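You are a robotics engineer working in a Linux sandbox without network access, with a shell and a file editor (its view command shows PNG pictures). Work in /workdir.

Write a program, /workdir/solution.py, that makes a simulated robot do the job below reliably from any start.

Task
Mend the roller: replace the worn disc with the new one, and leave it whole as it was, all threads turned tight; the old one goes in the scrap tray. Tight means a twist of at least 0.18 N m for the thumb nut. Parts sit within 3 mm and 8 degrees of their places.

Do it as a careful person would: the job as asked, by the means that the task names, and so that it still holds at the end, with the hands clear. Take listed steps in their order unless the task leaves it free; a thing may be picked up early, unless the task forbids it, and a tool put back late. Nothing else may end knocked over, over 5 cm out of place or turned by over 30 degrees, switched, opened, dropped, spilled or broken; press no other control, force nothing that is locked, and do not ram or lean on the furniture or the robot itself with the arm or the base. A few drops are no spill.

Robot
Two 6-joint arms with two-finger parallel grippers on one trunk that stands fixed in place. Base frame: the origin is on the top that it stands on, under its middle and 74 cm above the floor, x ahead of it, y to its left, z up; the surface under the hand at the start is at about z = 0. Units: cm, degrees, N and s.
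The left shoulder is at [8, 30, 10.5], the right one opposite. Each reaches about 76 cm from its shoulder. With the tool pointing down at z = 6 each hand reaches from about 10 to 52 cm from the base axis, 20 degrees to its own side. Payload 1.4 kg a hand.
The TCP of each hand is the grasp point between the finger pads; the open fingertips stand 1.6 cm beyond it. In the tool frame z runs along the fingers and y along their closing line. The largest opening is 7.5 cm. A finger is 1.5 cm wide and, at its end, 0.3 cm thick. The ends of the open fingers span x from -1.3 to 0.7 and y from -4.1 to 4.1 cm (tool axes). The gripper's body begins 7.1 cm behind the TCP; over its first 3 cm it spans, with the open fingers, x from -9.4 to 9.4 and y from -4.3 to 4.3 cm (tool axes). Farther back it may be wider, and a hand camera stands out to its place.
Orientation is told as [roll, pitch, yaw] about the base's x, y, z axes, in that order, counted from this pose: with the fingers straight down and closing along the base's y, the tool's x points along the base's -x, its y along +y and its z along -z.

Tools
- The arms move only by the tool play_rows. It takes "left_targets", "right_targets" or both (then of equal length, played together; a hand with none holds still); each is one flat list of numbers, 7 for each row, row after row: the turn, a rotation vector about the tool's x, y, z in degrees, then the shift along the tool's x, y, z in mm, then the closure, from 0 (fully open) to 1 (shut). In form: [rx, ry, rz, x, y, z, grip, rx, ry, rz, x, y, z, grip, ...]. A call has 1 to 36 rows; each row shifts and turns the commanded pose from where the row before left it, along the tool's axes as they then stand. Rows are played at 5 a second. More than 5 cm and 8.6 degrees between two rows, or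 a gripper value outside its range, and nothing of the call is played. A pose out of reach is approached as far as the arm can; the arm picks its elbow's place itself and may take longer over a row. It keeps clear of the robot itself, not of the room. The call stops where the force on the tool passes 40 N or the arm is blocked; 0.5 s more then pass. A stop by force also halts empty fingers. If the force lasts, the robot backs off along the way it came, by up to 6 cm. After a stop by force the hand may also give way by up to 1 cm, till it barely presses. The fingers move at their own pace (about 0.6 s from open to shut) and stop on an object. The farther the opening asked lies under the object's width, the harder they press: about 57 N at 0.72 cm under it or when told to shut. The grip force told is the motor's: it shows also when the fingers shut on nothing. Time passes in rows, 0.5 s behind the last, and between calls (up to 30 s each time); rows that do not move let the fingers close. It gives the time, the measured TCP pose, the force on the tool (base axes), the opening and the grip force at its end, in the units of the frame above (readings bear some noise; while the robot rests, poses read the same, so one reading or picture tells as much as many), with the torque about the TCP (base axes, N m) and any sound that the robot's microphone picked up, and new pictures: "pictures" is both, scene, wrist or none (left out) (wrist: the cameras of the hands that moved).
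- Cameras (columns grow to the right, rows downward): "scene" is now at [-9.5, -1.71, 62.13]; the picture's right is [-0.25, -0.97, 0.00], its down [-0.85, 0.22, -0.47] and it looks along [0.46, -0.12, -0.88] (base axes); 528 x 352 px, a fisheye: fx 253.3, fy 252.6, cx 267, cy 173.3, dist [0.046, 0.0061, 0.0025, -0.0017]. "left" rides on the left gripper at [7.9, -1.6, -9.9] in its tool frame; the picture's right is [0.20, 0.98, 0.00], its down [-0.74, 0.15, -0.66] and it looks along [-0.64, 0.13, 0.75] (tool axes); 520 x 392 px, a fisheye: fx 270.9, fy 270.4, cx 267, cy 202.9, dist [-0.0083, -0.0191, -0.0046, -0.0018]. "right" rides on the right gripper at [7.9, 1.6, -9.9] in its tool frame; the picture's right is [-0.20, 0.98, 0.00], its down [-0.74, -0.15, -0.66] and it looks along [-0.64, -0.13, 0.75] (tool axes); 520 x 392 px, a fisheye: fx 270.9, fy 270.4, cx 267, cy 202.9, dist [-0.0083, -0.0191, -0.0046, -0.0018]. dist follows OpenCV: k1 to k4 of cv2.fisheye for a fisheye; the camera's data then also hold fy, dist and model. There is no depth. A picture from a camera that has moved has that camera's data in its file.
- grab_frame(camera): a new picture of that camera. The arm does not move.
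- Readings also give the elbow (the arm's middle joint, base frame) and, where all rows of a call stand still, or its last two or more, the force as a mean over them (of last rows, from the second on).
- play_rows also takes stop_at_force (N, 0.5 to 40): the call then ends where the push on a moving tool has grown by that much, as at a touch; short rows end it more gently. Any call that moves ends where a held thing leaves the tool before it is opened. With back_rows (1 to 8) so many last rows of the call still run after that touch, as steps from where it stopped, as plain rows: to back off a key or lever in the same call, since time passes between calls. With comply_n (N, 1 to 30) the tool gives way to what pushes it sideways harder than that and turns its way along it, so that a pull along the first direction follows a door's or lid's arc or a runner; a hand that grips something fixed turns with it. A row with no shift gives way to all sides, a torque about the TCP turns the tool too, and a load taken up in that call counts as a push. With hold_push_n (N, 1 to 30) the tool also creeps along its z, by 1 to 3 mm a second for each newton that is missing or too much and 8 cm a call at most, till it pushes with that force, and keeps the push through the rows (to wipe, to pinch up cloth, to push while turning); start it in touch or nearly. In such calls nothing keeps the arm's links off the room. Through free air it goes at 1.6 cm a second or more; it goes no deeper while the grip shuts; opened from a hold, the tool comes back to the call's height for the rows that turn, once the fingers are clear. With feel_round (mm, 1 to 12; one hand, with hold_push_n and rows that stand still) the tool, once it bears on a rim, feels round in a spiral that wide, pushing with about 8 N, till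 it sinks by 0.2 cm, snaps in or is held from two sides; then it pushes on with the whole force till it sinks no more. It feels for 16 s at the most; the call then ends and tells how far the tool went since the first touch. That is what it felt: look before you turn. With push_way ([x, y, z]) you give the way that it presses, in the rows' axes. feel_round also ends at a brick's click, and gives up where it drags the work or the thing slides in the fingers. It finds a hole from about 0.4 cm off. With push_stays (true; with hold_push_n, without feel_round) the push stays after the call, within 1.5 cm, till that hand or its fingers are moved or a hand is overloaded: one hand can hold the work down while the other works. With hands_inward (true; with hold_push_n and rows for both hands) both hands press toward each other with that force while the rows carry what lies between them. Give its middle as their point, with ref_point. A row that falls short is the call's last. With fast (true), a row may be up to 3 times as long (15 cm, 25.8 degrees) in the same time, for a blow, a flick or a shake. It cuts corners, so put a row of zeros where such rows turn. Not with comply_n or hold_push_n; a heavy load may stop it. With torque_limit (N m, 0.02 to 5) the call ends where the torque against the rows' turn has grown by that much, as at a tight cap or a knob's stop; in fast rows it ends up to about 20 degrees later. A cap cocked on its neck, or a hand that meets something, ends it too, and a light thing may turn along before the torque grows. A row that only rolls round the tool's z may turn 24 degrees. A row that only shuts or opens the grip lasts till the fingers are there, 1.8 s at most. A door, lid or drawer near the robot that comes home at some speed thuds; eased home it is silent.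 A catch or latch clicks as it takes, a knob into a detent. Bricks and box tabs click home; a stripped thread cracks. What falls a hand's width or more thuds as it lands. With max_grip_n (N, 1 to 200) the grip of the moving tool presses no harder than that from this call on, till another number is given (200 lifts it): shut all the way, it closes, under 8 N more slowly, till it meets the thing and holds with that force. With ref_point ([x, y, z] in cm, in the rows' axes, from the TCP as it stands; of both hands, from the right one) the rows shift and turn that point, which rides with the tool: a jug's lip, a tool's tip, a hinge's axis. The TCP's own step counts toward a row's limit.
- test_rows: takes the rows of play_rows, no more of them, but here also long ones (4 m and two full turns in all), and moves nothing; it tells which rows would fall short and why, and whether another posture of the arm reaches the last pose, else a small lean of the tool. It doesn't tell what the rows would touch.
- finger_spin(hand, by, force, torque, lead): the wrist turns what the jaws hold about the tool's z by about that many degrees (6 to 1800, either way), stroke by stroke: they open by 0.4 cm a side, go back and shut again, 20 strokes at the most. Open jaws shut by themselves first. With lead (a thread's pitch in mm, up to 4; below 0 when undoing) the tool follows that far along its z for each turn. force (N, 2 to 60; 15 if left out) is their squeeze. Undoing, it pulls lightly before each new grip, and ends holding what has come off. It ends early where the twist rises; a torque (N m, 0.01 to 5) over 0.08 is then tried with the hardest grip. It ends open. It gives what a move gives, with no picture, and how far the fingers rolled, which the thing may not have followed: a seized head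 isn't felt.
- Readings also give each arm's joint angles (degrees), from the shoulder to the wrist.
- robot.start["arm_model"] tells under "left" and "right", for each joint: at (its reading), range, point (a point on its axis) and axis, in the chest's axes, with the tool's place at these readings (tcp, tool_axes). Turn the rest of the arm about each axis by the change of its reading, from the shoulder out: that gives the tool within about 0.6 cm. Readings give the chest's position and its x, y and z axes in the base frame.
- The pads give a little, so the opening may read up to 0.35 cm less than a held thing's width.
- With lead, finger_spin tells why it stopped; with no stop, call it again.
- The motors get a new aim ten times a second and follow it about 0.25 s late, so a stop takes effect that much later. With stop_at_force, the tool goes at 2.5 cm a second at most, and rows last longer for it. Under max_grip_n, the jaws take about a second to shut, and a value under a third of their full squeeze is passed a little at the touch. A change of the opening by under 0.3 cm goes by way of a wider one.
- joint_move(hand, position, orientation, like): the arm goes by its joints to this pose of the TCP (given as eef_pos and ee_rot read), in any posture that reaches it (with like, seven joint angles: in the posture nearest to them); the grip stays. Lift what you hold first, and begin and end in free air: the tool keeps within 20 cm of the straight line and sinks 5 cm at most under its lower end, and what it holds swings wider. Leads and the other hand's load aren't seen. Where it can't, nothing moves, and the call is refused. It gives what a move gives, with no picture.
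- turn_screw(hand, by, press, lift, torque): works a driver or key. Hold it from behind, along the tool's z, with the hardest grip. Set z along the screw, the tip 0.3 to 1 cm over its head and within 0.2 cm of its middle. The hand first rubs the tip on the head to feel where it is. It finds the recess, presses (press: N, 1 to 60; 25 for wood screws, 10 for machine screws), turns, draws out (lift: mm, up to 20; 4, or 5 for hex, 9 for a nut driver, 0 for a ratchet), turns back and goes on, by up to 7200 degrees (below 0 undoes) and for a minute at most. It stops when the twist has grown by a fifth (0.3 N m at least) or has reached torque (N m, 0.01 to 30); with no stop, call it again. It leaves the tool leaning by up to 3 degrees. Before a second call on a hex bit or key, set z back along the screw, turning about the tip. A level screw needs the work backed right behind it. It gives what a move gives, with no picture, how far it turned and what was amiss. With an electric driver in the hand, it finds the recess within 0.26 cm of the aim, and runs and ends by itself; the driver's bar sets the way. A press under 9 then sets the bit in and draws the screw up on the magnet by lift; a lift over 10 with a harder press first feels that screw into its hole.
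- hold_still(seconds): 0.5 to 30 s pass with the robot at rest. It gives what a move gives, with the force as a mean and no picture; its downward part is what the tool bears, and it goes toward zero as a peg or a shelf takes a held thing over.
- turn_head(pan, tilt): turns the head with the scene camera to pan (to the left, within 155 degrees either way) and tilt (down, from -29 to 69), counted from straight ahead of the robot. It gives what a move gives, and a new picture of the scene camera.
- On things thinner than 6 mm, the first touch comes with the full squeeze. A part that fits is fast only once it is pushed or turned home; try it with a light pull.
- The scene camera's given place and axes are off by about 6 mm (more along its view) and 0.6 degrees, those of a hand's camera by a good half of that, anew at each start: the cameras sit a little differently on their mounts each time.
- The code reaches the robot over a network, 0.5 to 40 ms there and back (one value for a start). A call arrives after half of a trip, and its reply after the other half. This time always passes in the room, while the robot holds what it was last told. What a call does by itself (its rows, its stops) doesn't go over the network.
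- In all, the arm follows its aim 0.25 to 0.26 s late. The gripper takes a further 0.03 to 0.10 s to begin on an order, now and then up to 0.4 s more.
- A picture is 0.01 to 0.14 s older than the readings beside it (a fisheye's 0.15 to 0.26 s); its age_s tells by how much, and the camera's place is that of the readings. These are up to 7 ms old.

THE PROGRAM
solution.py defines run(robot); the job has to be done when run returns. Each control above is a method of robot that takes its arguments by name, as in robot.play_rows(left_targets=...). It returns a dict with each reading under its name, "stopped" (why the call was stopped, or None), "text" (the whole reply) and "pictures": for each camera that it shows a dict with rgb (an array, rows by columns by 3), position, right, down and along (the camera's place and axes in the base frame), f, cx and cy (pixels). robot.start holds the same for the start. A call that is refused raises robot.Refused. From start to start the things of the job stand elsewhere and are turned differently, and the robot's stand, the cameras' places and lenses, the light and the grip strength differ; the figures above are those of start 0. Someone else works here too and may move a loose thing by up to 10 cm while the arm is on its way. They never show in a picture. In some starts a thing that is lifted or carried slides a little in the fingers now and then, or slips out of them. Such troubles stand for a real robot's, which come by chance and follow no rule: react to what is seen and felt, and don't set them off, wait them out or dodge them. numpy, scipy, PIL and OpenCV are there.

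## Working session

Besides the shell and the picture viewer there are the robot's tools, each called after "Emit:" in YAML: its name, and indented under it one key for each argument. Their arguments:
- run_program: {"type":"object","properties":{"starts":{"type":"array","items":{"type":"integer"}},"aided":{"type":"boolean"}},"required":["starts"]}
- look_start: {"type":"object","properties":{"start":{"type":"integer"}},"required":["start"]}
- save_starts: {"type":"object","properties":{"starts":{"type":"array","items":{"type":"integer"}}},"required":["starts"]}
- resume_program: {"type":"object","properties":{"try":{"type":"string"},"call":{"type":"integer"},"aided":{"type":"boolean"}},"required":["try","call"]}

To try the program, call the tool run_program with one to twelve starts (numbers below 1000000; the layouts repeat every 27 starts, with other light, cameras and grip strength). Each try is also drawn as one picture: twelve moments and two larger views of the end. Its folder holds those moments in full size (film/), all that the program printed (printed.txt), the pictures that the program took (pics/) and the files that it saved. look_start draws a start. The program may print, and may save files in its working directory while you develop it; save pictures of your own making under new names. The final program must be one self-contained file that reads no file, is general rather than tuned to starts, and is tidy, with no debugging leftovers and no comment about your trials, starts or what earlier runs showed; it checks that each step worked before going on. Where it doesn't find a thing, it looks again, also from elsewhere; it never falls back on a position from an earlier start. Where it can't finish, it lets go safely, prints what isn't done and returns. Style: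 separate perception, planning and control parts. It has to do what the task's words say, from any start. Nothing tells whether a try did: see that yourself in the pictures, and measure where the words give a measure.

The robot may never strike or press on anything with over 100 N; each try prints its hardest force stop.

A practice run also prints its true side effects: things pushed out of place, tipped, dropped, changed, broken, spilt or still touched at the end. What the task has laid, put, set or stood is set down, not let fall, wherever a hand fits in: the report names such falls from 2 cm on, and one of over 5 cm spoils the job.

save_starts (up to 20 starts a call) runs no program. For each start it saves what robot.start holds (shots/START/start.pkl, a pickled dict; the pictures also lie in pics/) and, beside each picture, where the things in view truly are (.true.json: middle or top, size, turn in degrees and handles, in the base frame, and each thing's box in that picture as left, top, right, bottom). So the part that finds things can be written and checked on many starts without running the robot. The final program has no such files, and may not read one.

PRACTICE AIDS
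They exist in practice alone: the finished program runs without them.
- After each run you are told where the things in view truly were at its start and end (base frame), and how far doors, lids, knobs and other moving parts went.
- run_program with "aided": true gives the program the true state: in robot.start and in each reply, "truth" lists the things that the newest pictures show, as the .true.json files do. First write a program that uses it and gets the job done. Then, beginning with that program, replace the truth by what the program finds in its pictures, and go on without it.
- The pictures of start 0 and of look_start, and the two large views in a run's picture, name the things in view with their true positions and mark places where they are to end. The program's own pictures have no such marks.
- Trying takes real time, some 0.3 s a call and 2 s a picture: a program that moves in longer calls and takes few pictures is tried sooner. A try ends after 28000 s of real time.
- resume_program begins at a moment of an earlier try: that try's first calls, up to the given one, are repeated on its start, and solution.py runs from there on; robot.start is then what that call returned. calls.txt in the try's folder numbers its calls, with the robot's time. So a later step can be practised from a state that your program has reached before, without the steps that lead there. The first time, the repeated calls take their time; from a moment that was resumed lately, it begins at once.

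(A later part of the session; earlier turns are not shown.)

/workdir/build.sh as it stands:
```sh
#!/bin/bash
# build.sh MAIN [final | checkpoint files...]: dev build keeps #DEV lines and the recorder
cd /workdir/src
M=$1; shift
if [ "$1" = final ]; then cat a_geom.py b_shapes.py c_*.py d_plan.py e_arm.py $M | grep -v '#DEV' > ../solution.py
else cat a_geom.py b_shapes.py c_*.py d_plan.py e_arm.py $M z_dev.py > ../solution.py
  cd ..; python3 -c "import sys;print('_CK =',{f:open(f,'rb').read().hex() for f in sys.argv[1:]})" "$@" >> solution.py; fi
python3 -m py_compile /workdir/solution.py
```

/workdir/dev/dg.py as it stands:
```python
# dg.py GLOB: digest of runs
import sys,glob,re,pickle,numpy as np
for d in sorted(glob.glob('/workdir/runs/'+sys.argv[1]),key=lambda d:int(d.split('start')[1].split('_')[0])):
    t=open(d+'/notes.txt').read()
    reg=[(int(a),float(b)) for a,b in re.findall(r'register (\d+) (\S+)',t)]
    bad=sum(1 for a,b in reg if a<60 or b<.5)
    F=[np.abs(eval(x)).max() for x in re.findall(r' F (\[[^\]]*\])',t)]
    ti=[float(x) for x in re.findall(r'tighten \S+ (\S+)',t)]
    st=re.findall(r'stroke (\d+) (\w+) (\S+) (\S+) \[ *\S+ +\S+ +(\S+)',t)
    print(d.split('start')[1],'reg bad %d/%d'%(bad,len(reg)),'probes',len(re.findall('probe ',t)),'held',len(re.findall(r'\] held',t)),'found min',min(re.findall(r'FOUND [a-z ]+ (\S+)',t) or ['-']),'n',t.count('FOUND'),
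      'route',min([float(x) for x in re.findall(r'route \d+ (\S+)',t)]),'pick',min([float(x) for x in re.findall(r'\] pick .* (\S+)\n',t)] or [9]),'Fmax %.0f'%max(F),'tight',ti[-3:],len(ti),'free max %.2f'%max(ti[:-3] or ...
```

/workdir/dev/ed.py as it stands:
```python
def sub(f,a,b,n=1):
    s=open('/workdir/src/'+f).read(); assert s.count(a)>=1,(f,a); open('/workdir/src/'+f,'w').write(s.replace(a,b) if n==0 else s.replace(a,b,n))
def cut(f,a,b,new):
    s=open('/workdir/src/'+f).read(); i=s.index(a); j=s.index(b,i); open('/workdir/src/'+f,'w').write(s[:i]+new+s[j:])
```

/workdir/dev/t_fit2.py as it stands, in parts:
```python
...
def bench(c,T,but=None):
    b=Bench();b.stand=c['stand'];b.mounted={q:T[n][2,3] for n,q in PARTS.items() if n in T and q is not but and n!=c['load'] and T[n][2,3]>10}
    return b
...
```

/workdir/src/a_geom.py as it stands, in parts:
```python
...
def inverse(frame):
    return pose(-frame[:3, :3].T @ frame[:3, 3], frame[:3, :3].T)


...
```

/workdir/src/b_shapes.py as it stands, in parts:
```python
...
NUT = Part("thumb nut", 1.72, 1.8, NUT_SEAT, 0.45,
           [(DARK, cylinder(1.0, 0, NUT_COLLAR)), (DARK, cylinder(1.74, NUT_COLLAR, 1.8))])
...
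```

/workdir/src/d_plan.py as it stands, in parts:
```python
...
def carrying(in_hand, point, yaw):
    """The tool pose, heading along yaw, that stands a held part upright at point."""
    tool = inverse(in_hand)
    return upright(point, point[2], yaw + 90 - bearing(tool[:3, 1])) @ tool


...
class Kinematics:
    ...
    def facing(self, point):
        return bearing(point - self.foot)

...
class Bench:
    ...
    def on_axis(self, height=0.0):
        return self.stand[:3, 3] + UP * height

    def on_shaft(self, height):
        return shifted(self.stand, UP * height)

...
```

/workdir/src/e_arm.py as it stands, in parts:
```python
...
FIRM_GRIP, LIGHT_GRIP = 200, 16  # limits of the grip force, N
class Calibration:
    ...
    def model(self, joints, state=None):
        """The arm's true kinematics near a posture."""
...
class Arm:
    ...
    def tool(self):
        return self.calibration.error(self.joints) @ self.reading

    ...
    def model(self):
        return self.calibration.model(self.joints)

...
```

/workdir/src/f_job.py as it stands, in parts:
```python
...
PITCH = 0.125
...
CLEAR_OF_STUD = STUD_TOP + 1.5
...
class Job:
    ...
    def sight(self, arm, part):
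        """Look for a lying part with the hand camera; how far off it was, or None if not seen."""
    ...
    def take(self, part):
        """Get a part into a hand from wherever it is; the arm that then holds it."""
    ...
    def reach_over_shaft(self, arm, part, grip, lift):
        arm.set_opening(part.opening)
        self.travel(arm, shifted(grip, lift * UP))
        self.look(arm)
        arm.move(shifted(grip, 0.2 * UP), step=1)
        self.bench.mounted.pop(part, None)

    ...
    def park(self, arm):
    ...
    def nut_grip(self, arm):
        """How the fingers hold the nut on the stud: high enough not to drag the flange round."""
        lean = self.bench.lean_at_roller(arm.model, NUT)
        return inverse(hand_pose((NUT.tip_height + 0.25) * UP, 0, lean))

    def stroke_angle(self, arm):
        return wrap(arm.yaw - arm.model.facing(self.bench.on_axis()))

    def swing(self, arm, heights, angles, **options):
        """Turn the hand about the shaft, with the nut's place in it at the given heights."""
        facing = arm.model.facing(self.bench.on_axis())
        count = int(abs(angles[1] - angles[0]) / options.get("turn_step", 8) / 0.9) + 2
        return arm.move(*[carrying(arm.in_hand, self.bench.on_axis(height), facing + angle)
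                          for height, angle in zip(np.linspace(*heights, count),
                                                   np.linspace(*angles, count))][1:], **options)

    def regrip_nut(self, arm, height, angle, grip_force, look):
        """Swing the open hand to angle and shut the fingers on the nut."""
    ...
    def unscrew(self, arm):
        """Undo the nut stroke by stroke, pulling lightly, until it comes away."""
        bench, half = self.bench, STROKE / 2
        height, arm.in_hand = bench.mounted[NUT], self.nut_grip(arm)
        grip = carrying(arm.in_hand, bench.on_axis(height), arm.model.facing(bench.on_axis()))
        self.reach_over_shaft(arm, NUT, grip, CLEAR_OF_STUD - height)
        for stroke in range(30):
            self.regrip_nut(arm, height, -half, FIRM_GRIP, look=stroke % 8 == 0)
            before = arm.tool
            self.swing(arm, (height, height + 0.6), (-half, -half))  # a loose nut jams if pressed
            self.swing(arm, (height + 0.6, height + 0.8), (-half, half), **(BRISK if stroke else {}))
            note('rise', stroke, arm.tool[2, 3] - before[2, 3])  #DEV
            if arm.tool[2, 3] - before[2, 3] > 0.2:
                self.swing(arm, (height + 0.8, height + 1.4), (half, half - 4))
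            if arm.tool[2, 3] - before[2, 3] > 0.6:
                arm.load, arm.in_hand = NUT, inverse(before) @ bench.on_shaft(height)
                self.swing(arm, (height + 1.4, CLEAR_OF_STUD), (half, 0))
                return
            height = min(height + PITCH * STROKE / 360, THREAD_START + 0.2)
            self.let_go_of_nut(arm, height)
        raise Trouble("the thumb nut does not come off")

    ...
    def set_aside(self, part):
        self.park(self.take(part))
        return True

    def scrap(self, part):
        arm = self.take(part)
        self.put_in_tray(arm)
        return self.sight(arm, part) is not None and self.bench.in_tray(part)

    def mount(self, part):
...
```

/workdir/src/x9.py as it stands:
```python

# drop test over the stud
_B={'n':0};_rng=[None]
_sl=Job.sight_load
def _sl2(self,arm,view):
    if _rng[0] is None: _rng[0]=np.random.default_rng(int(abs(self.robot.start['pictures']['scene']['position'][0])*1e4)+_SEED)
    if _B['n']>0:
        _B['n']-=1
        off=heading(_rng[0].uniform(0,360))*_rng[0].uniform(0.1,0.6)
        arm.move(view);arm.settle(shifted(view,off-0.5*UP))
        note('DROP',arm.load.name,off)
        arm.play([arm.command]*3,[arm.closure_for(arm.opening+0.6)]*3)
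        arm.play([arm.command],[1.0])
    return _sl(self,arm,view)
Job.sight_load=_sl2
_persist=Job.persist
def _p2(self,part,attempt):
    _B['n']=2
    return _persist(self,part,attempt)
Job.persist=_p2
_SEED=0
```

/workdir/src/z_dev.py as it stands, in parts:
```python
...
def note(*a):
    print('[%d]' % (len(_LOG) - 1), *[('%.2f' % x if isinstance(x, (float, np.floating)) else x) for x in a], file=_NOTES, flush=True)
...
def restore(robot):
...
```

Emit:
run_program:
  starts: [52,53,54,55,56,57,58,59,60,61,62,63]
  aided: true

```text
start 52: the program ran to its end; ended at 528 s after 379 calls; force stops 0; side effects: none; picture: runs/022_start52/film.png
truly, at the start (base frame, cm): disc middle [26.0, -12.0, 6.0], turned -90.0 degrees; nylon spacer middle [26.0, -12.0, 7.4], turned -90.0 degrees; disc middle [26.0, -12.0, 8.8], turned -90.0 degrees; nylon spacer middle [26.0, -12.0, 10.2], turned -90.0 degrees; disc middle [22.2, -23.9, 1.0], turned 133.0 degrees; end flange middle [26.0, -12.0, 13.1], turned -90.0 degrees; thumb nut middle [26.0, -12.0, 14.5], turned -90.0 degrees; worn disc middle [26.0, -12.0, 11.6], turned -90.0 degrees; roll scrap top [19.9, 11.1, 0.4], turned -57.0 degrees; roller leaflet middle [51.0, -3.3, 13.3], turned -94.0 degrees; scrap tray middle [19.9, 11.1, 1.8], turned -57.0 degrees
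truly, at the end (base frame, cm): disc middle [26.0, -12.0, 6.0], turned -90.0 degrees; nylon spacer middle [26.0, -12.0, 7.4], turned -90.0 degrees; disc middle [26.0, -12.0, 8.8], turned -90.0 degrees; nylon spacer middle [26.0, -12.0, 10.2], turned -90.0 degrees; disc middle [26.0, -12.0, 11.6], turned -90.0 degrees; end flange middle [26.0, -11.9, 13.1], turned -40.0 degrees; thumb nut middle [26.0, -12.0, 14.5], turned 177.0 degrees; worn disc middle [20.1, 11.4, 1.4], turned -79.0 degrees; roll scrap top [19.9, 11.2, 0.4], turned -57.0 degrees; scrap tray middle [19.9, 11.2, 1.8], turned -57.0 degrees
The roller is mended, its nut is tight, and the worn disc is in the scrap tray.

start 53: the program ran to its end; ended at 514 s after 380 calls; force stops 0; side effects: none; picture: runs/022_start53/film.png
truly, at the start (base frame, cm): disc middle [31.0, -7.0, 6.0], turned -90.0 degrees; nylon spacer middle [31.0, -7.0, 7.4], turned -90.0 degrees; disc middle [31.0, -7.0, 8.8], turned -90.0 degrees; nylon spacer middle [31.0, -7.0, 10.2], turned -90.0 degrees; disc middle [26.8, -32.5, 1.0], turned -13.0 degrees; end flange middle [31.0, -7.0, 13.1], turned -90.0 degrees; thumb nut middle [31.0, -7.0, 14.5], turned -90.0 degrees; worn disc middle [31.0, -7.0, 11.6], turned -90.0 degrees; roll scrap top [18.6, 8.6, 0.4], turned -82.0 degrees; roller leaflet middle [50.5, -6.4, 13.3], turned -94.0 degrees; scrap tray middle [18.6, 8.6, 1.8], turned -82.0 degrees
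truly, at the end (base frame, cm): disc middle [31.0, -7.0, 6.0], turned -90.0 degrees; nylon spacer middle [31.0, -7.0, 7.4], turned -90.0 degrees; disc middle [31.0, -7.0, 8.8], turned -90.0 degrees; nylon spacer middle [31.0, -7.0, 10.2], turned -90.0 degrees; disc middle [31.0, -7.0, 11.6], turned -30.0 degrees; end flange middle [31.0, -7.0, 13.1], turned -60.0 degrees; thumb nut middle [31.0, -7.0, 14.5], turned -164.0 degrees; worn disc middle [18.9, 8.7, 1.4], turned -108.0 degrees; roll scrap top [18.6, 8.6, 0.4], turned -82.0 degrees; scrap tray middle [18.6, 8.6, 1.8], turned -82.0 degrees; roller leaflet middle [50.5, -6.4, 13.3], turned -94.0 degrees
The roller is mended, its nut is tight, and the worn disc is in the scrap tray.

start 54: the program ran to its end; ended at 561 s after 415 calls; force stops 0; side effects: none; picture: runs/022_start54/film.png
truly, at the start (base frame, cm): disc middle [26.0, 3.0, 6.0], turned -90.0 degrees; disc middle [26.0, 3.0, 8.8], turned -90.0 degrees; disc middle [15.9, -19.4, 1.0], turned 29.0 degrees; end flange middle [26.0, 3.0, 13.1], turned -90.0 degrees; thumb nut middle [26.0, 3.0, 14.5], turned -90.0 degrees; worn disc middle [26.0, 3.0, 11.6], turned -90.0 degrees; roll scrap top [21.2, 24.8, 0.4], turned -111.0 degrees; scrap tray middle [21.2, 24.8, 1.8], turned -111.0 degrees; roller leaflet middle [47.8, 12.3, 13.3], turned -91.0 degrees
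truly, at the end (base frame, cm): disc middle [26.0, 3.0, 6.0], turned -90.0 degrees; disc middle [26.0, 3.0, 8.8], turned -90.0 degrees; nylon spacer middle [26.0, 3.0, 10.2], turned -90.0 degrees; disc middle [26.0, 3.0, 11.6], turned 90.0 degrees; end flange middle [26.0, 3.0, 13.1], turned -55.0 degrees; thumb nut middle [26.0, 3.0, 14.5], turned 140.0 degrees; worn disc middle [21.0, 24.6, 1.4], turned 42.0 degrees; roll scrap top [21.2, 24.8, 0.4], turned -111.0 degrees; scrap tray middle [21.2, 24.8, 1.8], turned -111.0 degrees; roller leaflet middle [47.8, 12.3, 13.3], turned -91.0 degrees
The roller is mended, its nut is tight, and the worn disc is in the scrap tray.

start 55: the program ran to its end; ended at 524 s after 379 calls; force stops 0; side effects: none; picture: runs/022_start55/film.png
truly, at the start (base frame, cm): disc middle [26.0, 8.0, 6.0], turned -90.0 degrees; nylon spacer middle [26.0, 8.0, 7.4], turned -90.0 degrees; disc middle [26.0, 8.0, 8.8], turned -90.0 degrees; nylon spacer middle [26.0, 8.0, 10.2], turned -90.0 degrees; disc middle [18.9, -4.1, 1.0], turned 155.0 degrees; end flange middle [26.0, 8.0, 13.1], turned -90.0 degrees; thumb nut middle [26.0, 8.0, 14.5], turned -90.0 degrees; worn disc middle [26.0, 8.0, 11.6], turned -90.0 degrees; roll scrap top [25.6, 27.2, 0.4], turned -73.0 degrees; scrap tray middle [25.6, 27.2, 1.8], turned -73.0 degrees; roller leaflet middle [47.7, 8.6, 13.3], turned -86.0 degrees
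truly, at the end (base frame, cm): disc middle [26.0, 8.0, 6.0], turned -90.0 degrees; disc middle [26.0, 8.0, 8.8], turned -90.0 degrees; nylon spacer middle [26.0, 8.0, 10.2], turned -90.0 degrees; disc middle [26.0, 8.0, 11.6], turned 150.0 degrees; end flange middle [26.0, 7.9, 13.1], turned -80.0 degrees; thumb nut middle [26.0, 8.0, 14.5], turned -130.0 degrees; worn disc middle [25.8, 27.4, 1.4], turned -15.0 degrees; roll scrap top [25.6, 27.2, 0.4], turned -73.0 degrees; scrap tray middle [25.6, 27.2, 1.8], turned -73.0 degrees; roller leaflet middle [47.7, 8.6, 13.3], turned -86.0 degrees
The roller is mended, its nut is tight, and the worn disc is in the scrap tray.

start 56: the program ran to its end; ended at 528 s after 388 calls; force stops 0; side effects: none; picture: runs/022_start56/film.png
truly, at the start (base frame, cm): disc middle [31.0, -2.0, 6.0], turned -90.0 degrees; disc middle [31.0, -2.0, 8.8], turned -90.0 degrees; disc middle [33.5, -19.4, 1.0], turned -134.0 degrees; end flange middle [31.0, -2.0, 13.1], turned -90.0 degrees; thumb nut middle [31.0, -2.0, 14.5], turned -90.0 degrees; worn disc middle [31.0, -2.0, 11.6], turned -90.0 degrees; roll scrap top [28.1, 21.7, 0.4], turned -71.0 degrees; scrap tray middle [28.1, 21.7, 1.8], turned -71.0 degrees; roller leaflet middle [50.5, -2.8, 13.3], turned -92.0 degrees
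truly, at the end (base frame, cm): disc middle [31.0, -2.0, 6.0], turned -90.0 degrees; disc middle [31.0, -2.0, 8.8], turned -90.0 degrees; disc middle [31.0, -2.0, 11.6], turned -90.0 degrees; end flange middle [31.0, -2.0, 13.1], turned -121.0 degrees; thumb nut middle [31.0, -2.0, 14.5], turned 158.0 degrees; worn disc middle [28.0, 22.0, 1.4], turned -46.0 degrees; roll scrap top [28.1, 21.7, 0.4], turned -71.0 degrees; scrap tray middle [28.1, 21.7, 1.8], turned -71.0 degrees
The roller is mended, its nut is tight, and the worn disc is in the scrap tray.

start 57: the program ran to its end; ended at 553 s after 403 calls; force stops 0; side effects: none; picture: runs/022_start57/film.png
truly, at the start (base frame, cm): disc middle [26.0, -12.0, 6.0], turned -90.0 degrees; nylon spacer middle [26.0, -12.0, 7.4], turned -90.0 degrees; disc middle [26.0, -12.0, 8.8], turned -90.0 degrees; nylon spacer middle [26.0, -12.0, 10.2], turned -90.0 degrees; disc middle [21.0, -36.0, 1.0], turned -34.0 degrees; end flange middle [26.0, -12.0, 13.1], turned -90.0 degrees; thumb nut middle [26.0, -12.0, 14.5], turned -90.0 degrees; worn disc middle [26.0, -12.0, 11.6], turned -90.0 degrees; roll scrap top [14.4, 2.0, 0.4], turned -85.0 degrees; roller leaflet middle [44.6, -20.3, 13.3], turned -91.0 degrees; scrap tray middle [14.4, 2.0, 1.8], turned -85.0 degrees
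truly, at the end (base frame, cm): disc middle [26.0, -12.0, 6.0], turned -90.0 degrees; nylon spacer middle [26.0, -12.0, 7.4], turned -90.0 degrees; disc middle [26.0, -12.0, 8.8], turned -90.0 degrees; nylon spacer middle [26.0, -12.0, 10.2], turned -90.0 degrees; disc middle [26.0, -12.0, 11.6], turned -30.0 degrees; end flange middle [26.1, -12.0, 13.1], turned -88.0 degrees; thumb nut middle [26.0, -12.0, 14.5], turned 158.0 degrees; worn disc middle [14.2, 2.1, 1.4], turned 24.0 degrees; roll scrap top [14.4, 2.0, 0.4], turned -85.0 degrees; roller leaflet middle [44.6, -20.3, 13.3], turned -91.0 degrees; pin tin middle [9.0, 83.0, 1.0], turned -90.0 degrees
the end flange slipped out of the fingers
The roller is mended, its nut is tight, and the worn disc is in the scrap tray.

start 58: the program ran to its end; ended at 578 s after 429 calls; force stops 0; side effects: none; picture: runs/022_start58/film.png
truly, at the start (base frame, cm): disc middle [31.0, -7.0, 6.0], turned -90.0 degrees; nylon spacer middle [31.0, -7.0, 7.4], turned -90.0 degrees; disc middle [31.0, -7.0, 8.8], turned -90.0 degrees; disc middle [26.8, -21.1, 1.0], turned -1.0 degrees; end flange middle [31.0, -7.0, 13.1], turned -90.0 degrees; thumb nut middle [31.0, -7.0, 14.5], turned -90.0 degrees; worn disc middle [31.0, -7.0, 11.6], turned -90.0 degrees; roll scrap top [19.0, 4.1, 0.4], turned -56.0 degrees; roller leaflet middle [54.9, -6.9, 13.3], turned -89.0 degrees; scrap tray middle [19.0, 4.1, 1.8], turned -56.0 degrees
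truly, at the end (base frame, cm): disc middle [31.0, -7.0, 6.0], turned -90.0 degrees; nylon spacer middle [31.0, -7.0, 7.4], turned -90.0 degrees; disc middle [31.0, -7.0, 8.8], turned -90.0 degrees; nylon spacer middle [31.0, -7.0, 10.2], turned -90.0 degrees; disc middle [31.0, -7.0, 11.6], turned 31.0 degrees; end flange middle [31.0, -6.9, 13.1], turned -120.0 degrees; thumb nut middle [31.0, -7.0, 14.5], turned 140.0 degrees; worn disc middle [19.0, 4.2, 1.4], turned -81.0 degrees; roll scrap top [19.0, 4.1, 0.4], turned -56.0 degrees; scrap tray middle [19.0, 4.1, 1.8], turned -56.0 degrees
The roller is mended, its nut is tight, and the worn disc is in the scrap tray.

start 59: the program ran to its end; ended at 531 s after 381 calls; force stops 0; side effects: none; picture: runs/022_start59/film.png
truly, at the start (base frame, cm): disc middle [21.0, -2.0, 6.0], turned -90.0 degrees; disc middle [21.0, -2.0, 8.8], turned -90.0 degrees; disc middle [23.7, -17.7, 1.0], turned 155.0 degrees; end flange middle [21.0, -2.0, 13.1], turned -90.0 degrees; thumb nut middle [21.0, -2.0, 14.5], turned -90.0 degrees; worn disc middle [21.0, -2.0, 11.6], turned -90.0 degrees; roll scrap top [17.0, 12.1, 0.4], turned -69.0 degrees; roller leaflet middle [42.7, -3.2, 13.3], turned -88.0 degrees; scrap tray middle [17.0, 12.1, 1.8], turned -69.0 degrees
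truly, at the end (base frame, cm): disc middle [21.0, -2.0, 6.0], turned -90.0 degrees; nylon spacer middle [21.0, -2.0, 7.4], turned -90.0 degrees; disc middle [21.0, -2.0, 8.8], turned -90.0 degrees; nylon spacer middle [21.0, -2.0, 10.2], turned -90.0 degrees; disc middle [21.0, -2.0, 11.6], turned -149.0 degrees; end flange middle [21.0, -1.9, 13.1], turned -100.0 degrees; thumb nut middle [21.0, -2.0, 14.5], turned -175.0 degrees; worn disc middle [17.2, 12.3, 1.4], turned -26.0 degrees; roll scrap top [17.0, 12.1, 0.4], turned -69.0 degrees; scrap tray middle [17.0, 12.1, 1.8], turned -69.0 degrees; roller leaflet middle [42.7, -3.2, 13.3], turned -88.0 degrees
The roller is mended, its nut is tight, and the worn disc is in the scrap tray.

start 60: the program ran to its end; ended at 533 s after 386 calls; force stops 0; side effects: none; picture: runs/022_start60/film.png
truly, at the start (base frame, cm): disc middle [31.0, 8.0, 6.0], turned -90.0 degrees; disc middle [31.0, 8.0, 8.8], turned -90.0 degrees; disc middle [29.6, -7.9, 1.0], turned -132.0 degrees; end flange middle [31.0, 8.0, 13.1], turned -90.0 degrees; thumb nut middle [31.0, 8.0, 14.5], turned -90.0 degrees; worn disc middle [31.0, 8.0, 11.6], turned -90.0 degrees; roll scrap top [23.0, 32.4, 0.4], turned -84.0 degrees; scrap tray middle [23.0, 32.4, 1.8], turned -84.0 degrees; roller leaflet middle [54.6, 6.7, 13.3], turned -95.0 degrees
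truly, at the end (base frame, cm): disc middle [31.0, 8.0, 6.0], turned -90.0 degrees; disc middle [31.0, 8.0, 8.8], turned -90.0 degrees; disc middle [31.0, 8.0, 11.6], turned -90.0 degrees; end flange middle [31.0, 8.0, 13.1], turned -120.0 degrees; thumb nut middle [31.0, 8.0, 14.5], turned -174.0 degrees; worn disc middle [22.9, 32.3, 1.4], turned -9.0 degrees; roll scrap top [23.0, 32.4, 0.4], turned -84.0 degrees; scrap tray middle [23.0, 32.4, 1.8], turned -84.0 degrees
The roller is mended, its nut is tight, and the worn disc is in the scrap tray.

start 61: the program ran to its end; ended at 546 s after 399 calls; force stops 0; side effects: none; picture: runs/022_start61/film.png
truly, at the start (base frame, cm): disc middle [26.0, -7.0, 6.0], turned -90.0 degrees; nylon spacer middle [26.0, -7.0, 7.4], turned -90.0 degrees; disc middle [26.0, -7.0, 8.8], turned -90.0 degrees; disc middle [25.2, -19.1, 1.0], turned -52.0 degrees; end flange middle [26.0, -7.0, 13.1], turned -90.0 degrees; thumb nut middle [26.0, -7.0, 14.5], turned -90.0 degrees; worn disc middle [26.0, -7.0, 11.6], turned -90.0 degrees; roll scrap top [19.1, 7.0, 0.4], turned -58.0 degrees; roller leaflet middle [47.6, -13.7, 13.3], turned -83.0 degrees; scrap tray middle [19.1, 7.0, 1.8], turned -58.0 degrees
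truly, at the end (base frame, cm): disc middle [26.0, -7.0, 6.0], turned -90.0 degrees; disc middle [26.0, -7.0, 8.8], turned -90.0 degrees; disc middle [26.0, -7.0, 11.6], turned -90.0 degrees; end flange middle [26.0, -6.9, 13.1], turned -60.0 degrees; thumb nut middle [26.0, -7.0, 14.5], turned 134.0 degrees; worn disc middle [19.1, 7.0, 1.4], turned -79.0 degrees; roll scrap top [19.1, 7.0, 0.4], turned -58.0 degrees; roller leaflet middle [47.6, -13.7, 13.3], turned -83.0 degrees; scrap tray middle [19.1, 7.0, 1.8], turned -58.0 degrees
The roller is mended, its nut is tight, and the worn disc is in the scrap tray.

start 62: the program ran to its end; ended at 534 s after 386 calls; force stops 0; side effects: none; picture: runs/022_start62/film.png
truly, at the start (base frame, cm): disc middle [21.0, 3.0, 6.0], turned -90.0 degrees; disc middle [21.0, 3.0, 8.8], turned -90.0 degrees; disc middle [26.0, -13.7, 1.0], turned 114.0 degrees; end flange middle [21.0, 3.0, 13.1], turned -90.0 degrees; thumb nut middle [21.0, 3.0, 14.5], turned -90.0 degrees; worn disc middle [21.0, 3.0, 11.6], turned -90.0 degrees; roll scrap top [26.0, 29.7, 0.4], turned -88.0 degrees; scrap tray middle [26.0, 29.7, 1.8], turned -88.0 degrees; roller leaflet middle [42.8, -3.4, 13.3], turned -90.0 degrees
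truly, at the end (base frame, cm): disc middle [21.0, 3.0, 6.0], turned -90.0 degrees; disc middle [21.0, 3.0, 8.8], turned -90.0 degrees; disc middle [21.0, 3.0, 11.6], turned 150.0 degrees; end flange middle [21.0, 2.9, 13.1], turned -120.0 degrees; thumb nut middle [21.0, 3.0, 14.5], turned -160.0 degrees; worn disc middle [25.9, 29.6, 1.4], turned -8.0 degrees; roll scrap top [26.1, 29.7, 0.4], turned -88.0 degrees; scrap tray middle [26.1, 29.7, 1.8], turned -88.0 degrees; roller leaflet middle [42.8, -3.4, 13.3], turned -90.0 degrees
The roller is mended, its nut is tight, and the worn disc is in the scrap tray.

start 63: the program ran to its end; ended at 531 s after 380 calls; force stops 0; side effects: none; picture: runs/022_start63/film.png
truly, at the start (base frame, cm): disc middle [21.0, -2.0, 6.0], turned -90.0 degrees; disc middle [21.0, -2.0, 8.8], turned -90.0 degrees; disc middle [29.3, -19.7, 1.0], turned -137.0 degrees; end flange middle [21.0, -2.0, 13.1], turned -90.0 degrees; thumb nut middle [21.0, -2.0, 14.5], turned -90.0 degrees; worn disc middle [21.0, -2.0, 11.6], turned -90.0 degrees; roll scrap top [26.0, 18.8, 0.4], turned -101.0 degrees; scrap tray middle [26.0, 18.8, 1.8], turned -101.0 degrees; roller leaflet middle [46.0, -3.5, 13.3], turned -88.0 degrees
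truly, at the end (base frame, cm): disc middle [21.0, -2.0, 6.0], turned -90.0 degrees; disc middle [21.0, -2.0, 8.8], turned -90.0 degrees; nylon spacer middle [21.0, -2.0, 10.2], turned -90.0 degrees; disc middle [21.0, -2.0, 11.6], turned -90.0 degrees; end flange middle [21.1, -2.0, 13.1], turned -170.0 degrees; thumb nut middle [21.0, -2.0, 14.5], turned 175.0 degrees; worn disc middle [26.3, 18.9, 1.4], turned -47.0 degrees; roll scrap top [26.0, 18.8, 0.4], turned -101.0 degrees; scrap tray middle [26.0, 18.8, 1.8], turned -101.0 degrees
The roller is mended, its nut is tight, and the worn disc is in the scrap tray.
```

```bash
cd /workdir/dev; python3 dg.py '022_*' | cut -c1-220; cat ../runs/022*/notes.txt | grep -E '\] rise' | awk '{n[$3]++; s[$3]+=$4; if($4>m[$3])m[$3]=$4} END{for(k=0;k<19;k++) if(n[k]) printf "%d:%d %.2f %.2f | ",k,n[k],s[k]/n[k],m[k]}'
```

```text
52 reg bad 5/36 probes 3 held 3 found min 0.69 n 10 route 0.02 pick 0.74 Fmax 10 tight [0.09, 0.06, 0.51] 41 free max 0.09 ('16', '-51.37') zmin 13.62 stops 0 set()
53 reg bad 3/36 probes 3 held 3 found min 0.76 n 10 route 0.01 pick 2.76 Fmax 8 tight [0.1, 0.27, 0.49] 42 free max 0.06 ('16', '-54.77') zmin 13.62 stops 0 set()
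54 reg bad 6/38 probes 5 held 5 found min 0.78 n 10 route 0.24 pick 2.02 Fmax 8 tight [0.03, 0.38, 0.52] 41 free max 0.09 ('16', '-51.54') zmin 13.64 stops 0 set()
55 reg bad 0/36 probes 3 held 3 found min 0.67 n 10 route 0.02 pick 2.6 Fmax 8 tight [0.19, 0.4, 0.56] 42 free max 0.12 ('16', '-53.87') zmin 13.52 stops 0 set()
56 reg bad 0/36 probes 3 held 3 found min 0.78 n 10 route 0.0 pick 2.19 Fmax 8 tight [0.17, 0.44, 0.68] 40 free max 0.08 ('16', '-48.06') zmin 13.43 stops 0 set()
57 reg bad 7/38 probes 3 held 3 found min 0.72 n 10 route 0.07 pick 1.22 Fmax 9 tight [0.0, 0.16, 0.52] 45 free max 0.08 ('16', '-63.25') zmin 13.62 stops 1 set()
58 reg bad 2/39 probes 5 held 5 found min 0.75 n 10 route 0.05 pick 2.79 Fmax 10 tight [0.07, 0.32, 0.46] 48 free max 0.39 ('17', '64.75') zmin 13.3 stops 0 set()
59 reg bad 4/36 probes 3 held 3 found min 0.81 n 10 route 0.01 pick 2.54 Fmax 9 tight [0.03, 0.37, 0.68] 39 free max 0.09 ('16', '-44.65') zmin 13.5 stops 0 set()
60 reg bad 2/36 probes 3 held 3 found min 0.85 n 10 route 0.0 pick 2.41 Fmax 7 tight [0.04, 0.03, 0.47] 43 free max 0.10 ('16', '-57.52') zmin 13.34 stops 0 set()
61 reg bad 5/38 probes 5 held 5 found min 0.78 n 10 route 0.02 pick 2.09 Fmax 8 tight [0.0, 0.16, 0.67] 39 free max 0.09 ('16', '-45.67') zmin 13.43 stops 0 set()
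62 reg bad 6/36 probes 3 held 3 found min 0.83 n 10 route 0.03 pick 2.28 Fmax 8 tight [0.01, 0.07, 0.47] 39 free max 0.09 ('16', '-45.57') zmin 13.71 stops 0 set()
63 reg bad 0/36 probes 3 held 3 found min 0.83 n 10 route 0.16 pick 2.06 Fmax 9 tight [0.0, 0.14, 0.48] 44 free max 0.07 ('16', '-60.68') zmin 13.52 stops 0 set()
0:12 0.11 0.17 | 1:12 0.10 0.17 | 2:12 0.11 0.18 | 3:12 0.11 0.16 | 4:12 0.10 0.18 | 5:12 0.11 0.18 | 6:12 0.11 0.19 | 7:12 0.10 0.16 | 8:12 0.12 0.19 | 9:12 0.11 0.18 | 10:12 0.11 0.16 | 11:12 0.12 0.18 | 12:12 0.12 0.19 | 13:12 0.10 0.16 | 14:12 0.12 0.21 | 15:12 0.79 0.92 | 
```

```bash
cd /workdir; cat runs/022*/notes.txt | grep -E '\] rise 15' | awk '{print $4}' | sort -n | tr '\n' ' '; ls runs/022_start58/*.pkl; cat > src/x10.py <<'E'

def run(robot):
    job,_=restore(robot);arm=job.working;b=job.bench;h=NUT.seat
    arm.in_hand=job.nut_grip(arm)
    grip = carrying(arm.in_hand, b.on_axis(h), arm.model.facing(b.on_axis()))
    job.reach_over_shaft(arm,NUT,grip,3)
    job.regrip_nut(arm,h,40,FIRM_GRIP,True)
    for angle in np.r_[np.arange(40,25,-1.),np.arange(25,-20,-3)]:
        job.swing(arm,(h,h),(angle,angle-1),rest=2,pictures='wrist')
        note('TQ',angle,job.stroke_angle(arm),arm.torque[2],[t['yaw'] for t in arm.reply['truth'] if t['name']=='thumb nut'])
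E
./build.sh "f_job.py x10.py" runs/022_start58/ck_7_*.pkl
```

```text
0.69 0.71 0.72 0.73 0.74 0.75 0.80 0.83 0.83 0.84 0.92 0.92 runs/022_start58/cams.pkl
runs/022_start58/ck_1_call26.pkl
runs/022_start58/ck_2_call126.pkl
runs/022_start58/ck_3_call143.pkl
runs/022_start58/ck_4_call161.pkl
runs/022_start58/ck_5_call202.pkl
runs/022_start58/ck_6_call237.pkl
runs/022_start58/ck_7_call428.pkl
runs/022_start58/ck_8_call429.pkl
runs/022_start58/log.pkl
```

Emit:
resume_program:
  try: "022_start58"
  call: 428
  aided: true

```text
start 58: the program ran to its end; ended at 617 s after 38 calls; force stops 0; side effects: roll nut is still touched; picture: runs/023_start58/film.png
truly, at the start (base frame, cm): disc middle [31.0, -7.0, 6.0], turned -90.0 degrees; nylon spacer middle [31.0, -7.0, 7.4], turned -90.0 degrees; disc middle [31.0, -7.0, 8.8], turned -90.0 degrees; disc middle [26.8, -21.1, 1.0], turned -1.0 degrees; end flange middle [31.0, -7.0, 13.1], turned -90.0 degrees; thumb nut middle [31.0, -7.0, 14.5], turned -90.0 degrees; worn disc middle [31.0, -7.0, 11.6], turned -90.0 degrees; roll scrap top [19.0, 4.1, 0.4], turned -56.0 degrees; roller leaflet middle [54.9, -6.9, 13.3], turned -89.0 degrees; scrap tray middle [19.0, 4.1, 1.8], turned -56.0 degrees
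truly, at the end (base frame, cm): disc middle [31.0, -7.0, 6.0], turned -90.0 degrees; nylon spacer middle [31.0, -7.0, 7.4], turned -90.0 degrees; disc middle [31.0, -7.0, 8.8], turned -90.0 degrees; nylon spacer middle [31.0, -7.0, 10.2], turned -90.0 degrees; disc middle [31.0, -7.0, 11.6], turned 30.0 degrees; end flange middle [31.0, -6.9, 13.1], turned -121.0 degrees; thumb nut middle [31.0, -7.0, 14.5], turned 135.0 degrees; worn disc middle [19.0, 4.2, 1.4], turned -81.0 degrees; roll scrap top [19.0, 4.1, 0.4], turned -56.0 degrees; scrap tray middle [19.0, 4.1, 1.8], turned -56.0 degrees; roller leaflet middle [54.9, -6.9, 13.3], turned -89.0 degrees
```

```bash
cd /workdir; d=$(ls -t runs | head -1); echo $d; grep -E 'TQ|heard' runs/$d/notes.txt | sed 's/.*TQ//; s/.*heard/heard/' | tr '\n' '|'
```

```text
023_start58
 40.00 39.91 0.26 [140.0]| 39.00 39.88 0.27 [140.0]| 38.00 39.52 0.41 [140.0]| 37.00 39.17 0.50 [140.0]| 36.00 38.74 0.60 [139.0]| 35.00 37.95 0.79 [139.0]| 34.00 37.39 0.77 [139.0]| 33.00 36.53 0.86 [139.0]| 32.00 35.57 0.76 [138.0]| 31.00 34.34 0.75 [138.0]| 30.00 33.22 0.73 [138.0]| 29.00 32.43 0.73 [138.0]| 28.00 31.53 0.79 [138.0]| 27.00 30.53 0.74 [137.0]| 26.00 29.57 0.73 [137.0]| 25.00 28.41 0.73 [137.0]| 22.00 24.95 0.58 [137.0]| 19.00 21.76 0.55 [137.0]| 16.00 18.06 0.49 [137.0]| 13.00 14.87 0.41 [137.0]| 10.00 12.41 0.52 [137.0]| 7.00 10.58 0.70 [136.0]| 4.00 8.32 0.90 [136.0]| 1.00 5.89 1.06 [136.0]| -2.00 2.77 0.94 [136.0]| -5.00 -1.00 0.83 [135.0]| -8.00 -4.30 0.73 [135.0]| -11.00 -7.57 0.66 [135.0]| -14.00 -11.06 0.59 [135.0]| -17.00 -14.87 0.43 [135.0]|
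```

```bash
cd /workdir/dev; cat > /tmp/e3.py <<'E'
from ed import *
cut('f_job.py','''            if arm.tool[2, 3] - before[2, 3] > 0.2:''','''            height = min(height + PITCH''','''            if arm.tool[2, 3] - before[2, 3] > 0.45:
                arm.load, arm.in_hand = NUT, inverse(before) @ bench.on_shaft(height)
                self.swing(arm, (height + 0.8, CLEAR_OF_STUD), (half, half), step=0.5)
                return
''')
sub('f_job.py','''        self.park(self.take(part))
        return True
''','''        arm = self.take(part)
        self.park(arm)
        return self.sight(arm, part) is not None
''')
sub('x9.py','_SEED=0','_SEED=5')
E
PYTHONPATH=.:$PYTHONPATH python3 /tmp/e3.py; cd ..; ./build.sh "f_job.py x9.py"
```

```text
(no output)
```

Emit:
run_program:
  starts: [16,17,18,19,21,22,23,25]
  aided: true

```text
start 16: the program ran to its end; ended at 687 s after 474 calls; force stops 0; side effects: none; picture: runs/024_start16/film.png
truly, at the start (base frame, cm): disc middle [26.0, -7.0, 6.0], turned -90.0 degrees; disc middle [26.0, -7.0, 8.8], turned -90.0 degrees; disc middle [19.1, -18.5, 1.0], turned -39.0 degrees; end flange middle [26.0, -7.0, 13.1], turned -90.0 degrees; thumb nut middle [26.0, -7.0, 14.5], turned -90.0 degrees; worn disc middle [26.0, -7.0, 11.6], turned -90.0 degrees; roll scrap top [27.7, 16.8, 0.4], turned -54.0 degrees; scrap tray middle [27.7, 16.8, 1.8], turned -54.0 degrees; roller leaflet middle [50.8, -4.3, 13.3], turned -91.0 degrees
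truly, at the end (base frame, cm): disc middle [26.0, -7.0, 6.0], turned -90.0 degrees; disc middle [26.0, -7.0, 8.8], turned -90.0 degrees; disc middle [26.0, -7.0, 11.6], turned 32.0 degrees; end flange middle [26.1, -7.0, 13.1], turned 54.0 degrees; thumb nut middle [26.0, -7.0, 14.5], turned -51.0 degrees; worn disc middle [27.7, 17.0, 1.4], turned -9.0 degrees; roll scrap top [27.7, 16.8, 0.4], turned -54.0 degrees; scrap tray middle [27.7, 16.8, 1.8], turned -54.0 degrees
the new disc slipped out of the fingers
the end flange slipped out of the fingers
the end flange slipped out of the fingers
the thumb nut slipped out of the fingers
the thumb nut slipped out of the fingers
The roller is mended, its nut is tight, and the worn disc is in the scrap tray.

start 17: the program ran to its end; ended at 577 s after 308 calls; force stops 0; side effects: none; picture: runs/024_start17/film.png
truly, at the start (base frame, cm): disc middle [26.0, -2.0, 6.0], turned -90.0 degrees; disc middle [26.0, -2.0, 8.8], turned -90.0 degrees; disc middle [28.1, -22.7, 1.0], turned 170.0 degrees; end flange middle [26.0, -2.0, 13.1], turned -90.0 degrees; thumb nut middle [26.0, -2.0, 14.5], turned -90.0 degrees; worn disc middle [26.0, -2.0, 11.6], turned -90.0 degrees; roll scrap top [22.7, 17.1, 0.4], turned -83.0 degrees; scrap tray middle [22.7, 17.1, 1.8], turned -83.0 degrees; roller leaflet middle [44.7, 0.3, 13.3], turned -87.0 degrees
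truly, at the end (base frame, cm): disc middle [26.0, -2.0, 6.0], turned -90.0 degrees; nylon spacer middle [26.0, -2.0, 7.4], turned -90.0 degrees; disc middle [26.0, -2.0, 8.8], turned -90.0 degrees; nylon spacer middle [26.0, -2.0, 10.2], turned -90.0 degrees; disc middle [26.0, -2.0, 11.6], turned -150.0 degrees; end flange middle [35.3, 1.5, 2.2], turned 123.0 degrees; thumb nut middle [14.3, -7.9, 0.9], turned -82.0 degrees; worn disc middle [23.4, 14.4, 1.4], turned -38.0 degrees; roll scrap top [22.7, 17.1, 0.4], turned -83.0 degrees; scrap tray middle [22.7, 17.1, 1.8], turned -83.0 degrees
the new disc slipped out of the fingers
the end flange slipped out of the fingers
the end flange slipped out of the fingers
Stopped: the end flange was not found within reach. Not done: fit the end flange; fit and tighten the thumb nut; move the hands clear

start 18: the program ran to its end; ended at 690 s after 441 calls; force stops 0; side effects: none; picture: runs/024_start18/film.png
truly, at the start (base frame, cm): disc middle [21.0, -7.0, 6.0], turned -90.0 degrees; nylon spacer middle [21.0, -7.0, 7.4], turned -90.0 degrees; disc middle [21.0, -7.0, 8.8], turned -90.0 degrees; disc middle [25.4, -18.9, 1.0], turned 62.0 degrees; end flange middle [21.0, -7.0, 13.1], turned -90.0 degrees; thumb nut middle [21.0, -7.0, 14.5], turned -90.0 degrees; worn disc middle [21.0, -7.0, 11.6], turned -90.0 degrees; roll scrap top [21.2, 10.4, 0.4], turned -72.0 degrees; roller leaflet middle [43.9, -5.9, 13.3], turned -85.0 degrees; scrap tray middle [21.2, 10.4, 1.8], turned -72.0 degrees
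truly, at the end (base frame, cm): disc middle [21.0, -7.0, 6.0], turned -90.0 degrees; disc middle [21.0, -7.0, 8.8], turned -90.0 degrees; disc middle [21.0, -7.0, 11.6], turned -151.0 degrees; end flange middle [21.0, -7.0, 13.1], turned -11.0 degrees; thumb nut middle [21.0, -7.0, 14.5], turned 126.0 degrees; worn disc middle [21.2, 10.6, 1.4], turned -32.0 degrees; roll scrap top [21.2, 10.4, 0.4], turned -72.0 degrees; scrap tray middle [21.2, 10.4, 1.8], turned -72.0 degrees; roller leaflet middle [43.9, -5.9, 13.3], turned -85.0 degrees
the new disc slipped out of the fingers
the end flange slipped out of the fingers
the end flange slipped out of the fingers
the thumb nut slipped out of the fingers
the thumb nut slipped out of the fingers
The roller is mended, its nut is tight, and the worn disc is in the scrap tray.

start 19: the program ran to its end; ended at 656 s after 388 calls; force stops 1, the hardest at 40 N; side effects: none; picture: runs/024_start19/film.png
truly, at the start (base frame, cm): disc middle [26.0, -2.0, 6.0], turned -90.0 degrees; disc middle [26.0, -2.0, 8.8], turned -90.0 degrees; disc middle [34.0, 5.5, 1.0], turned 37.0 degrees; end flange middle [26.0, -2.0, 13.1], turned -90.0 degrees; thumb nut middle [26.0, -2.0, 14.5], turned -90.0 degrees; worn disc middle [26.0, -2.0, 11.6], turned -90.0 degrees; roll scrap top [24.4, 21.1, 0.4], turned -102.0 degrees; scrap tray middle [24.4, 21.1, 1.8], turned -102.0 degrees; roller leaflet middle [51.3, -10.2, 13.3], turned -93.0 degrees
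truly, at the end (base frame, cm): disc middle [26.0, -2.0, 6.0], turned -90.0 degrees; disc middle [26.0, -2.0, 8.8], turned -90.0 degrees; disc middle [26.0, -2.0, 11.6], turned 90.0 degrees; thumb nut middle [25.9, -15.8, 0.9], turned 179.0 degrees; worn disc middle [24.4, 21.1, 1.4], turned -26.0 degrees; roll scrap top [24.4, 21.1, 0.4], turned -102.0 degrees; scrap tray middle [24.4, 21.1, 1.8], turned -102.0 degrees; roller leaflet middle [53.4, -10.0, 13.3], turned -95.0 degrees
the new disc slipped out of the fingers
the end flange slipped out of the fingers
the end flange slipped out of the fingers
Stopped: the end flange was not found within reach. Not done: fit the end flange; fit and tighten the thumb nut; move the hands clear

start 21: the program ran to its end; ended at 607 s after 394 calls; force stops 0; side effects: none; picture: runs/024_start21/film.png
truly, at the start (base frame, cm): disc middle [26.0, -7.0, 6.0], turned -90.0 degrees; disc middle [26.0, -7.0, 8.8], turned -90.0 degrees; disc middle [25.9, -30.9, 1.0], turned 152.0 degrees; end flange middle [26.0, -7.0, 13.1], turned -90.0 degrees; thumb nut middle [26.0, -7.0, 14.5], turned -90.0 degrees; worn disc middle [26.0, -7.0, 11.6], turned -90.0 degrees; roll scrap top [20.2, 14.2, 0.4], turned -115.0 degrees; scrap tray middle [20.2, 14.2, 1.8], turned -115.0 degrees; roller leaflet middle [48.7, -3.4, 13.3], turned -81.0 degrees
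truly, at the end (base frame, cm): disc middle [26.0, -7.0, 6.0], turned -90.0 degrees; nylon spacer middle [26.0, -7.0, 7.4], turned -90.0 degrees; disc middle [26.0, -7.0, 8.8], turned -90.0 degrees; nylon spacer middle [26.0, -7.0, 10.2], turned -90.0 degrees; disc middle [26.0, -7.0, 11.6], turned 150.0 degrees; end flange middle [26.0, -7.1, 13.1], turned 166.0 degrees; thumb nut middle [58.4, -123.0, 2.0], turned -93.0 degrees; worn disc middle [20.3, 14.2, 1.4], turned -36.0 degrees; roll scrap top [20.3, 14.2, 0.4], turned -115.0 degrees; scrap tray middle [20.3, 14.2, 1.8], turned -115.0 degrees
the end flange slipped out of the fingers
the new disc slipped out of the fingers
the new disc slipped out of the fingers
the end flange slipped out of the fingers
the end flange slipped out of the fingers
the thumb nut slipped out of the fingers
Stopped: the thumb nut was not found within reach. Not done: fit and tighten the thumb nut; move the hands clear

start 22: the program ran to its end; ended at 1621 s after 923 calls; force stops 3, the hardest at 42 N; side effects: none; picture: runs/024_start22/film.png
truly, at the start (base frame, cm): disc middle [26.0, 3.0, 6.0], turned -90.0 degrees; disc middle [26.0, 3.0, 8.8], turned -90.0 degrees; disc middle [17.5, -8.7, 1.0], turned -4.0 degrees; end flange middle [26.0, 3.0, 13.1], turned -90.0 degrees; thumb nut middle [26.0, 3.0, 14.5], turned -90.0 degrees; worn disc middle [26.0, 3.0, 11.6], turned -90.0 degrees; roll scrap top [20.5, 22.1, 0.4], turned -84.0 degrees; scrap tray middle [20.5, 22.1, 1.8], turned -84.0 degrees; roller leaflet middle [46.7, -6.8, 13.3], turned -105.0 degrees
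truly, at the end (base frame, cm): disc middle [26.0, 3.0, 6.0], turned -90.0 degrees; nylon spacer middle [26.0, 3.0, 7.4], turned -90.0 degrees; disc middle [26.0, 3.0, 8.8], turned -90.0 degrees; nylon spacer middle [26.0, 3.0, 10.2], turned -90.0 degrees; disc middle [26.0, 3.0, 11.6], turned -30.0 degrees; end flange middle [26.0, 3.0, 13.1], turned 11.0 degrees; thumb nut middle [26.0, 3.0, 14.5], turned -149.0 degrees; worn disc middle [20.6, 22.3, 1.4], turned -167.0 degrees; roll scrap top [20.5, 22.1, 0.4], turned -84.0 degrees; scrap tray middle [20.5, 22.1, 1.8], turned -84.0 degrees; roller leaflet middle [46.7, -6.8, 13.3], turned -105.0 degrees
the new disc slipped out of the fingers
the new disc slipped out of the fingers
the end flange slipped out of the fingers
the end flange slipped out of the fingers
the thumb nut slipped out of the fingers
the thumb nut slipped out of the fingers
The roller is mended, its nut is tight, and the worn disc is in the scrap tray.

start 23: the program ran to its end; ended at 872 s after 562 calls; force stops 0; side effects: none; picture: runs/024_start23/film.png
truly, at the start (base frame, cm): disc middle [26.0, 3.0, 6.0], turned -90.0 degrees; disc middle [26.0, 3.0, 8.8], turned -90.0 degrees; disc middle [26.1, -21.1, 1.0], turned -135.0 degrees; end flange middle [26.0, 3.0, 13.1], turned -90.0 degrees; thumb nut middle [26.0, 3.0, 14.5], turned -90.0 degrees; worn disc middle [26.0, 3.0, 11.6], turned -90.0 degrees; roll scrap top [34.2, 23.8, 0.4], turned -104.0 degrees; scrap tray middle [34.2, 23.8, 1.8], turned -104.0 degrees; roller leaflet middle [44.2, -8.8, 13.3], turned -94.0 degrees
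truly, at the end (base frame, cm): disc middle [26.0, 3.0, 6.0], turned -90.0 degrees; disc middle [26.0, 3.0, 8.8], turned -90.0 degrees; nylon spacer middle [26.0, 3.1, 10.2], turned -90.0 degrees; disc middle [26.0, 3.0, 11.6], turned -90.0 degrees; end flange middle [26.0, 3.0, 13.1], turned -125.0 degrees; thumb nut middle [26.0, 3.0, 14.5], turned -62.0 degrees; worn disc middle [34.3, 24.0, 1.4], turned -50.0 degrees; roll scrap top [34.3, 23.8, 0.4], turned -104.0 degrees; scrap tray middle [34.3, 23.8, 1.8], turned -104.0 degrees; roller leaflet middle [44.2, -8.8, 13.3], turned -94.0 degrees
the new disc slipped out of the fingers
the new disc slipped out of the fingers
the end flange slipped out of the fingers
the end flange slipped out of the fingers
the thumb nut slipped out of the fingers
the thumb nut slipped out of the fingers
The roller is mended, its nut is tight, and the worn disc is in the scrap tray.

start 25: the program ran to its end; ended at 564 s after 301 calls; force stops 0; side effects: none; picture: runs/024_start25/film.png
truly, at the start (base frame, cm): disc middle [26.0, -12.0, 6.0], turned -90.0 degrees; nylon spacer middle [26.0, -12.0, 7.4], turned -90.0 degrees; disc middle [26.0, -12.0, 8.8], turned -90.0 degrees; nylon spacer middle [26.0, -12.0, 10.2], turned -90.0 degrees; disc middle [22.2, -23.9, 1.0], turned 133.0 degrees; end flange middle [26.0, -12.0, 13.1], turned -90.0 degrees; thumb nut middle [26.0, -12.0, 14.5], turned -90.0 degrees; worn disc middle [26.0, -12.0, 11.6], turned -90.0 degrees; roll scrap top [19.9, 11.1, 0.4], turned -57.0 degrees; roller leaflet middle [51.0, -3.3, 13.3], turned -94.0 degrees; scrap tray middle [19.9, 11.1, 1.8], turned -57.0 degrees
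truly, at the end (base frame, cm): disc middle [26.0, -12.0, 6.0], turned -90.0 degrees; disc middle [26.0, -12.0, 8.8], turned -90.0 degrees; disc middle [26.0, -12.0, 11.6], turned -91.0 degrees; thumb nut middle [14.3, -4.5, 0.9], turned -102.0 degrees; worn disc middle [20.2, 11.4, 1.4], turned -79.0 degrees; roll scrap top [19.9, 11.2, 0.4], turned -57.0 degrees; scrap tray middle [19.9, 11.2, 1.8], turned -57.0 degrees; pin tin middle [9.0, 83.0, 1.0], turned -90.0 degrees
the new disc slipped out of the fingers
the end flange slipped out of the fingers
Stopped: the end flange was not found within reach. Not done: fit the end flange; fit and tighten the thumb nut; move the hands clear
```

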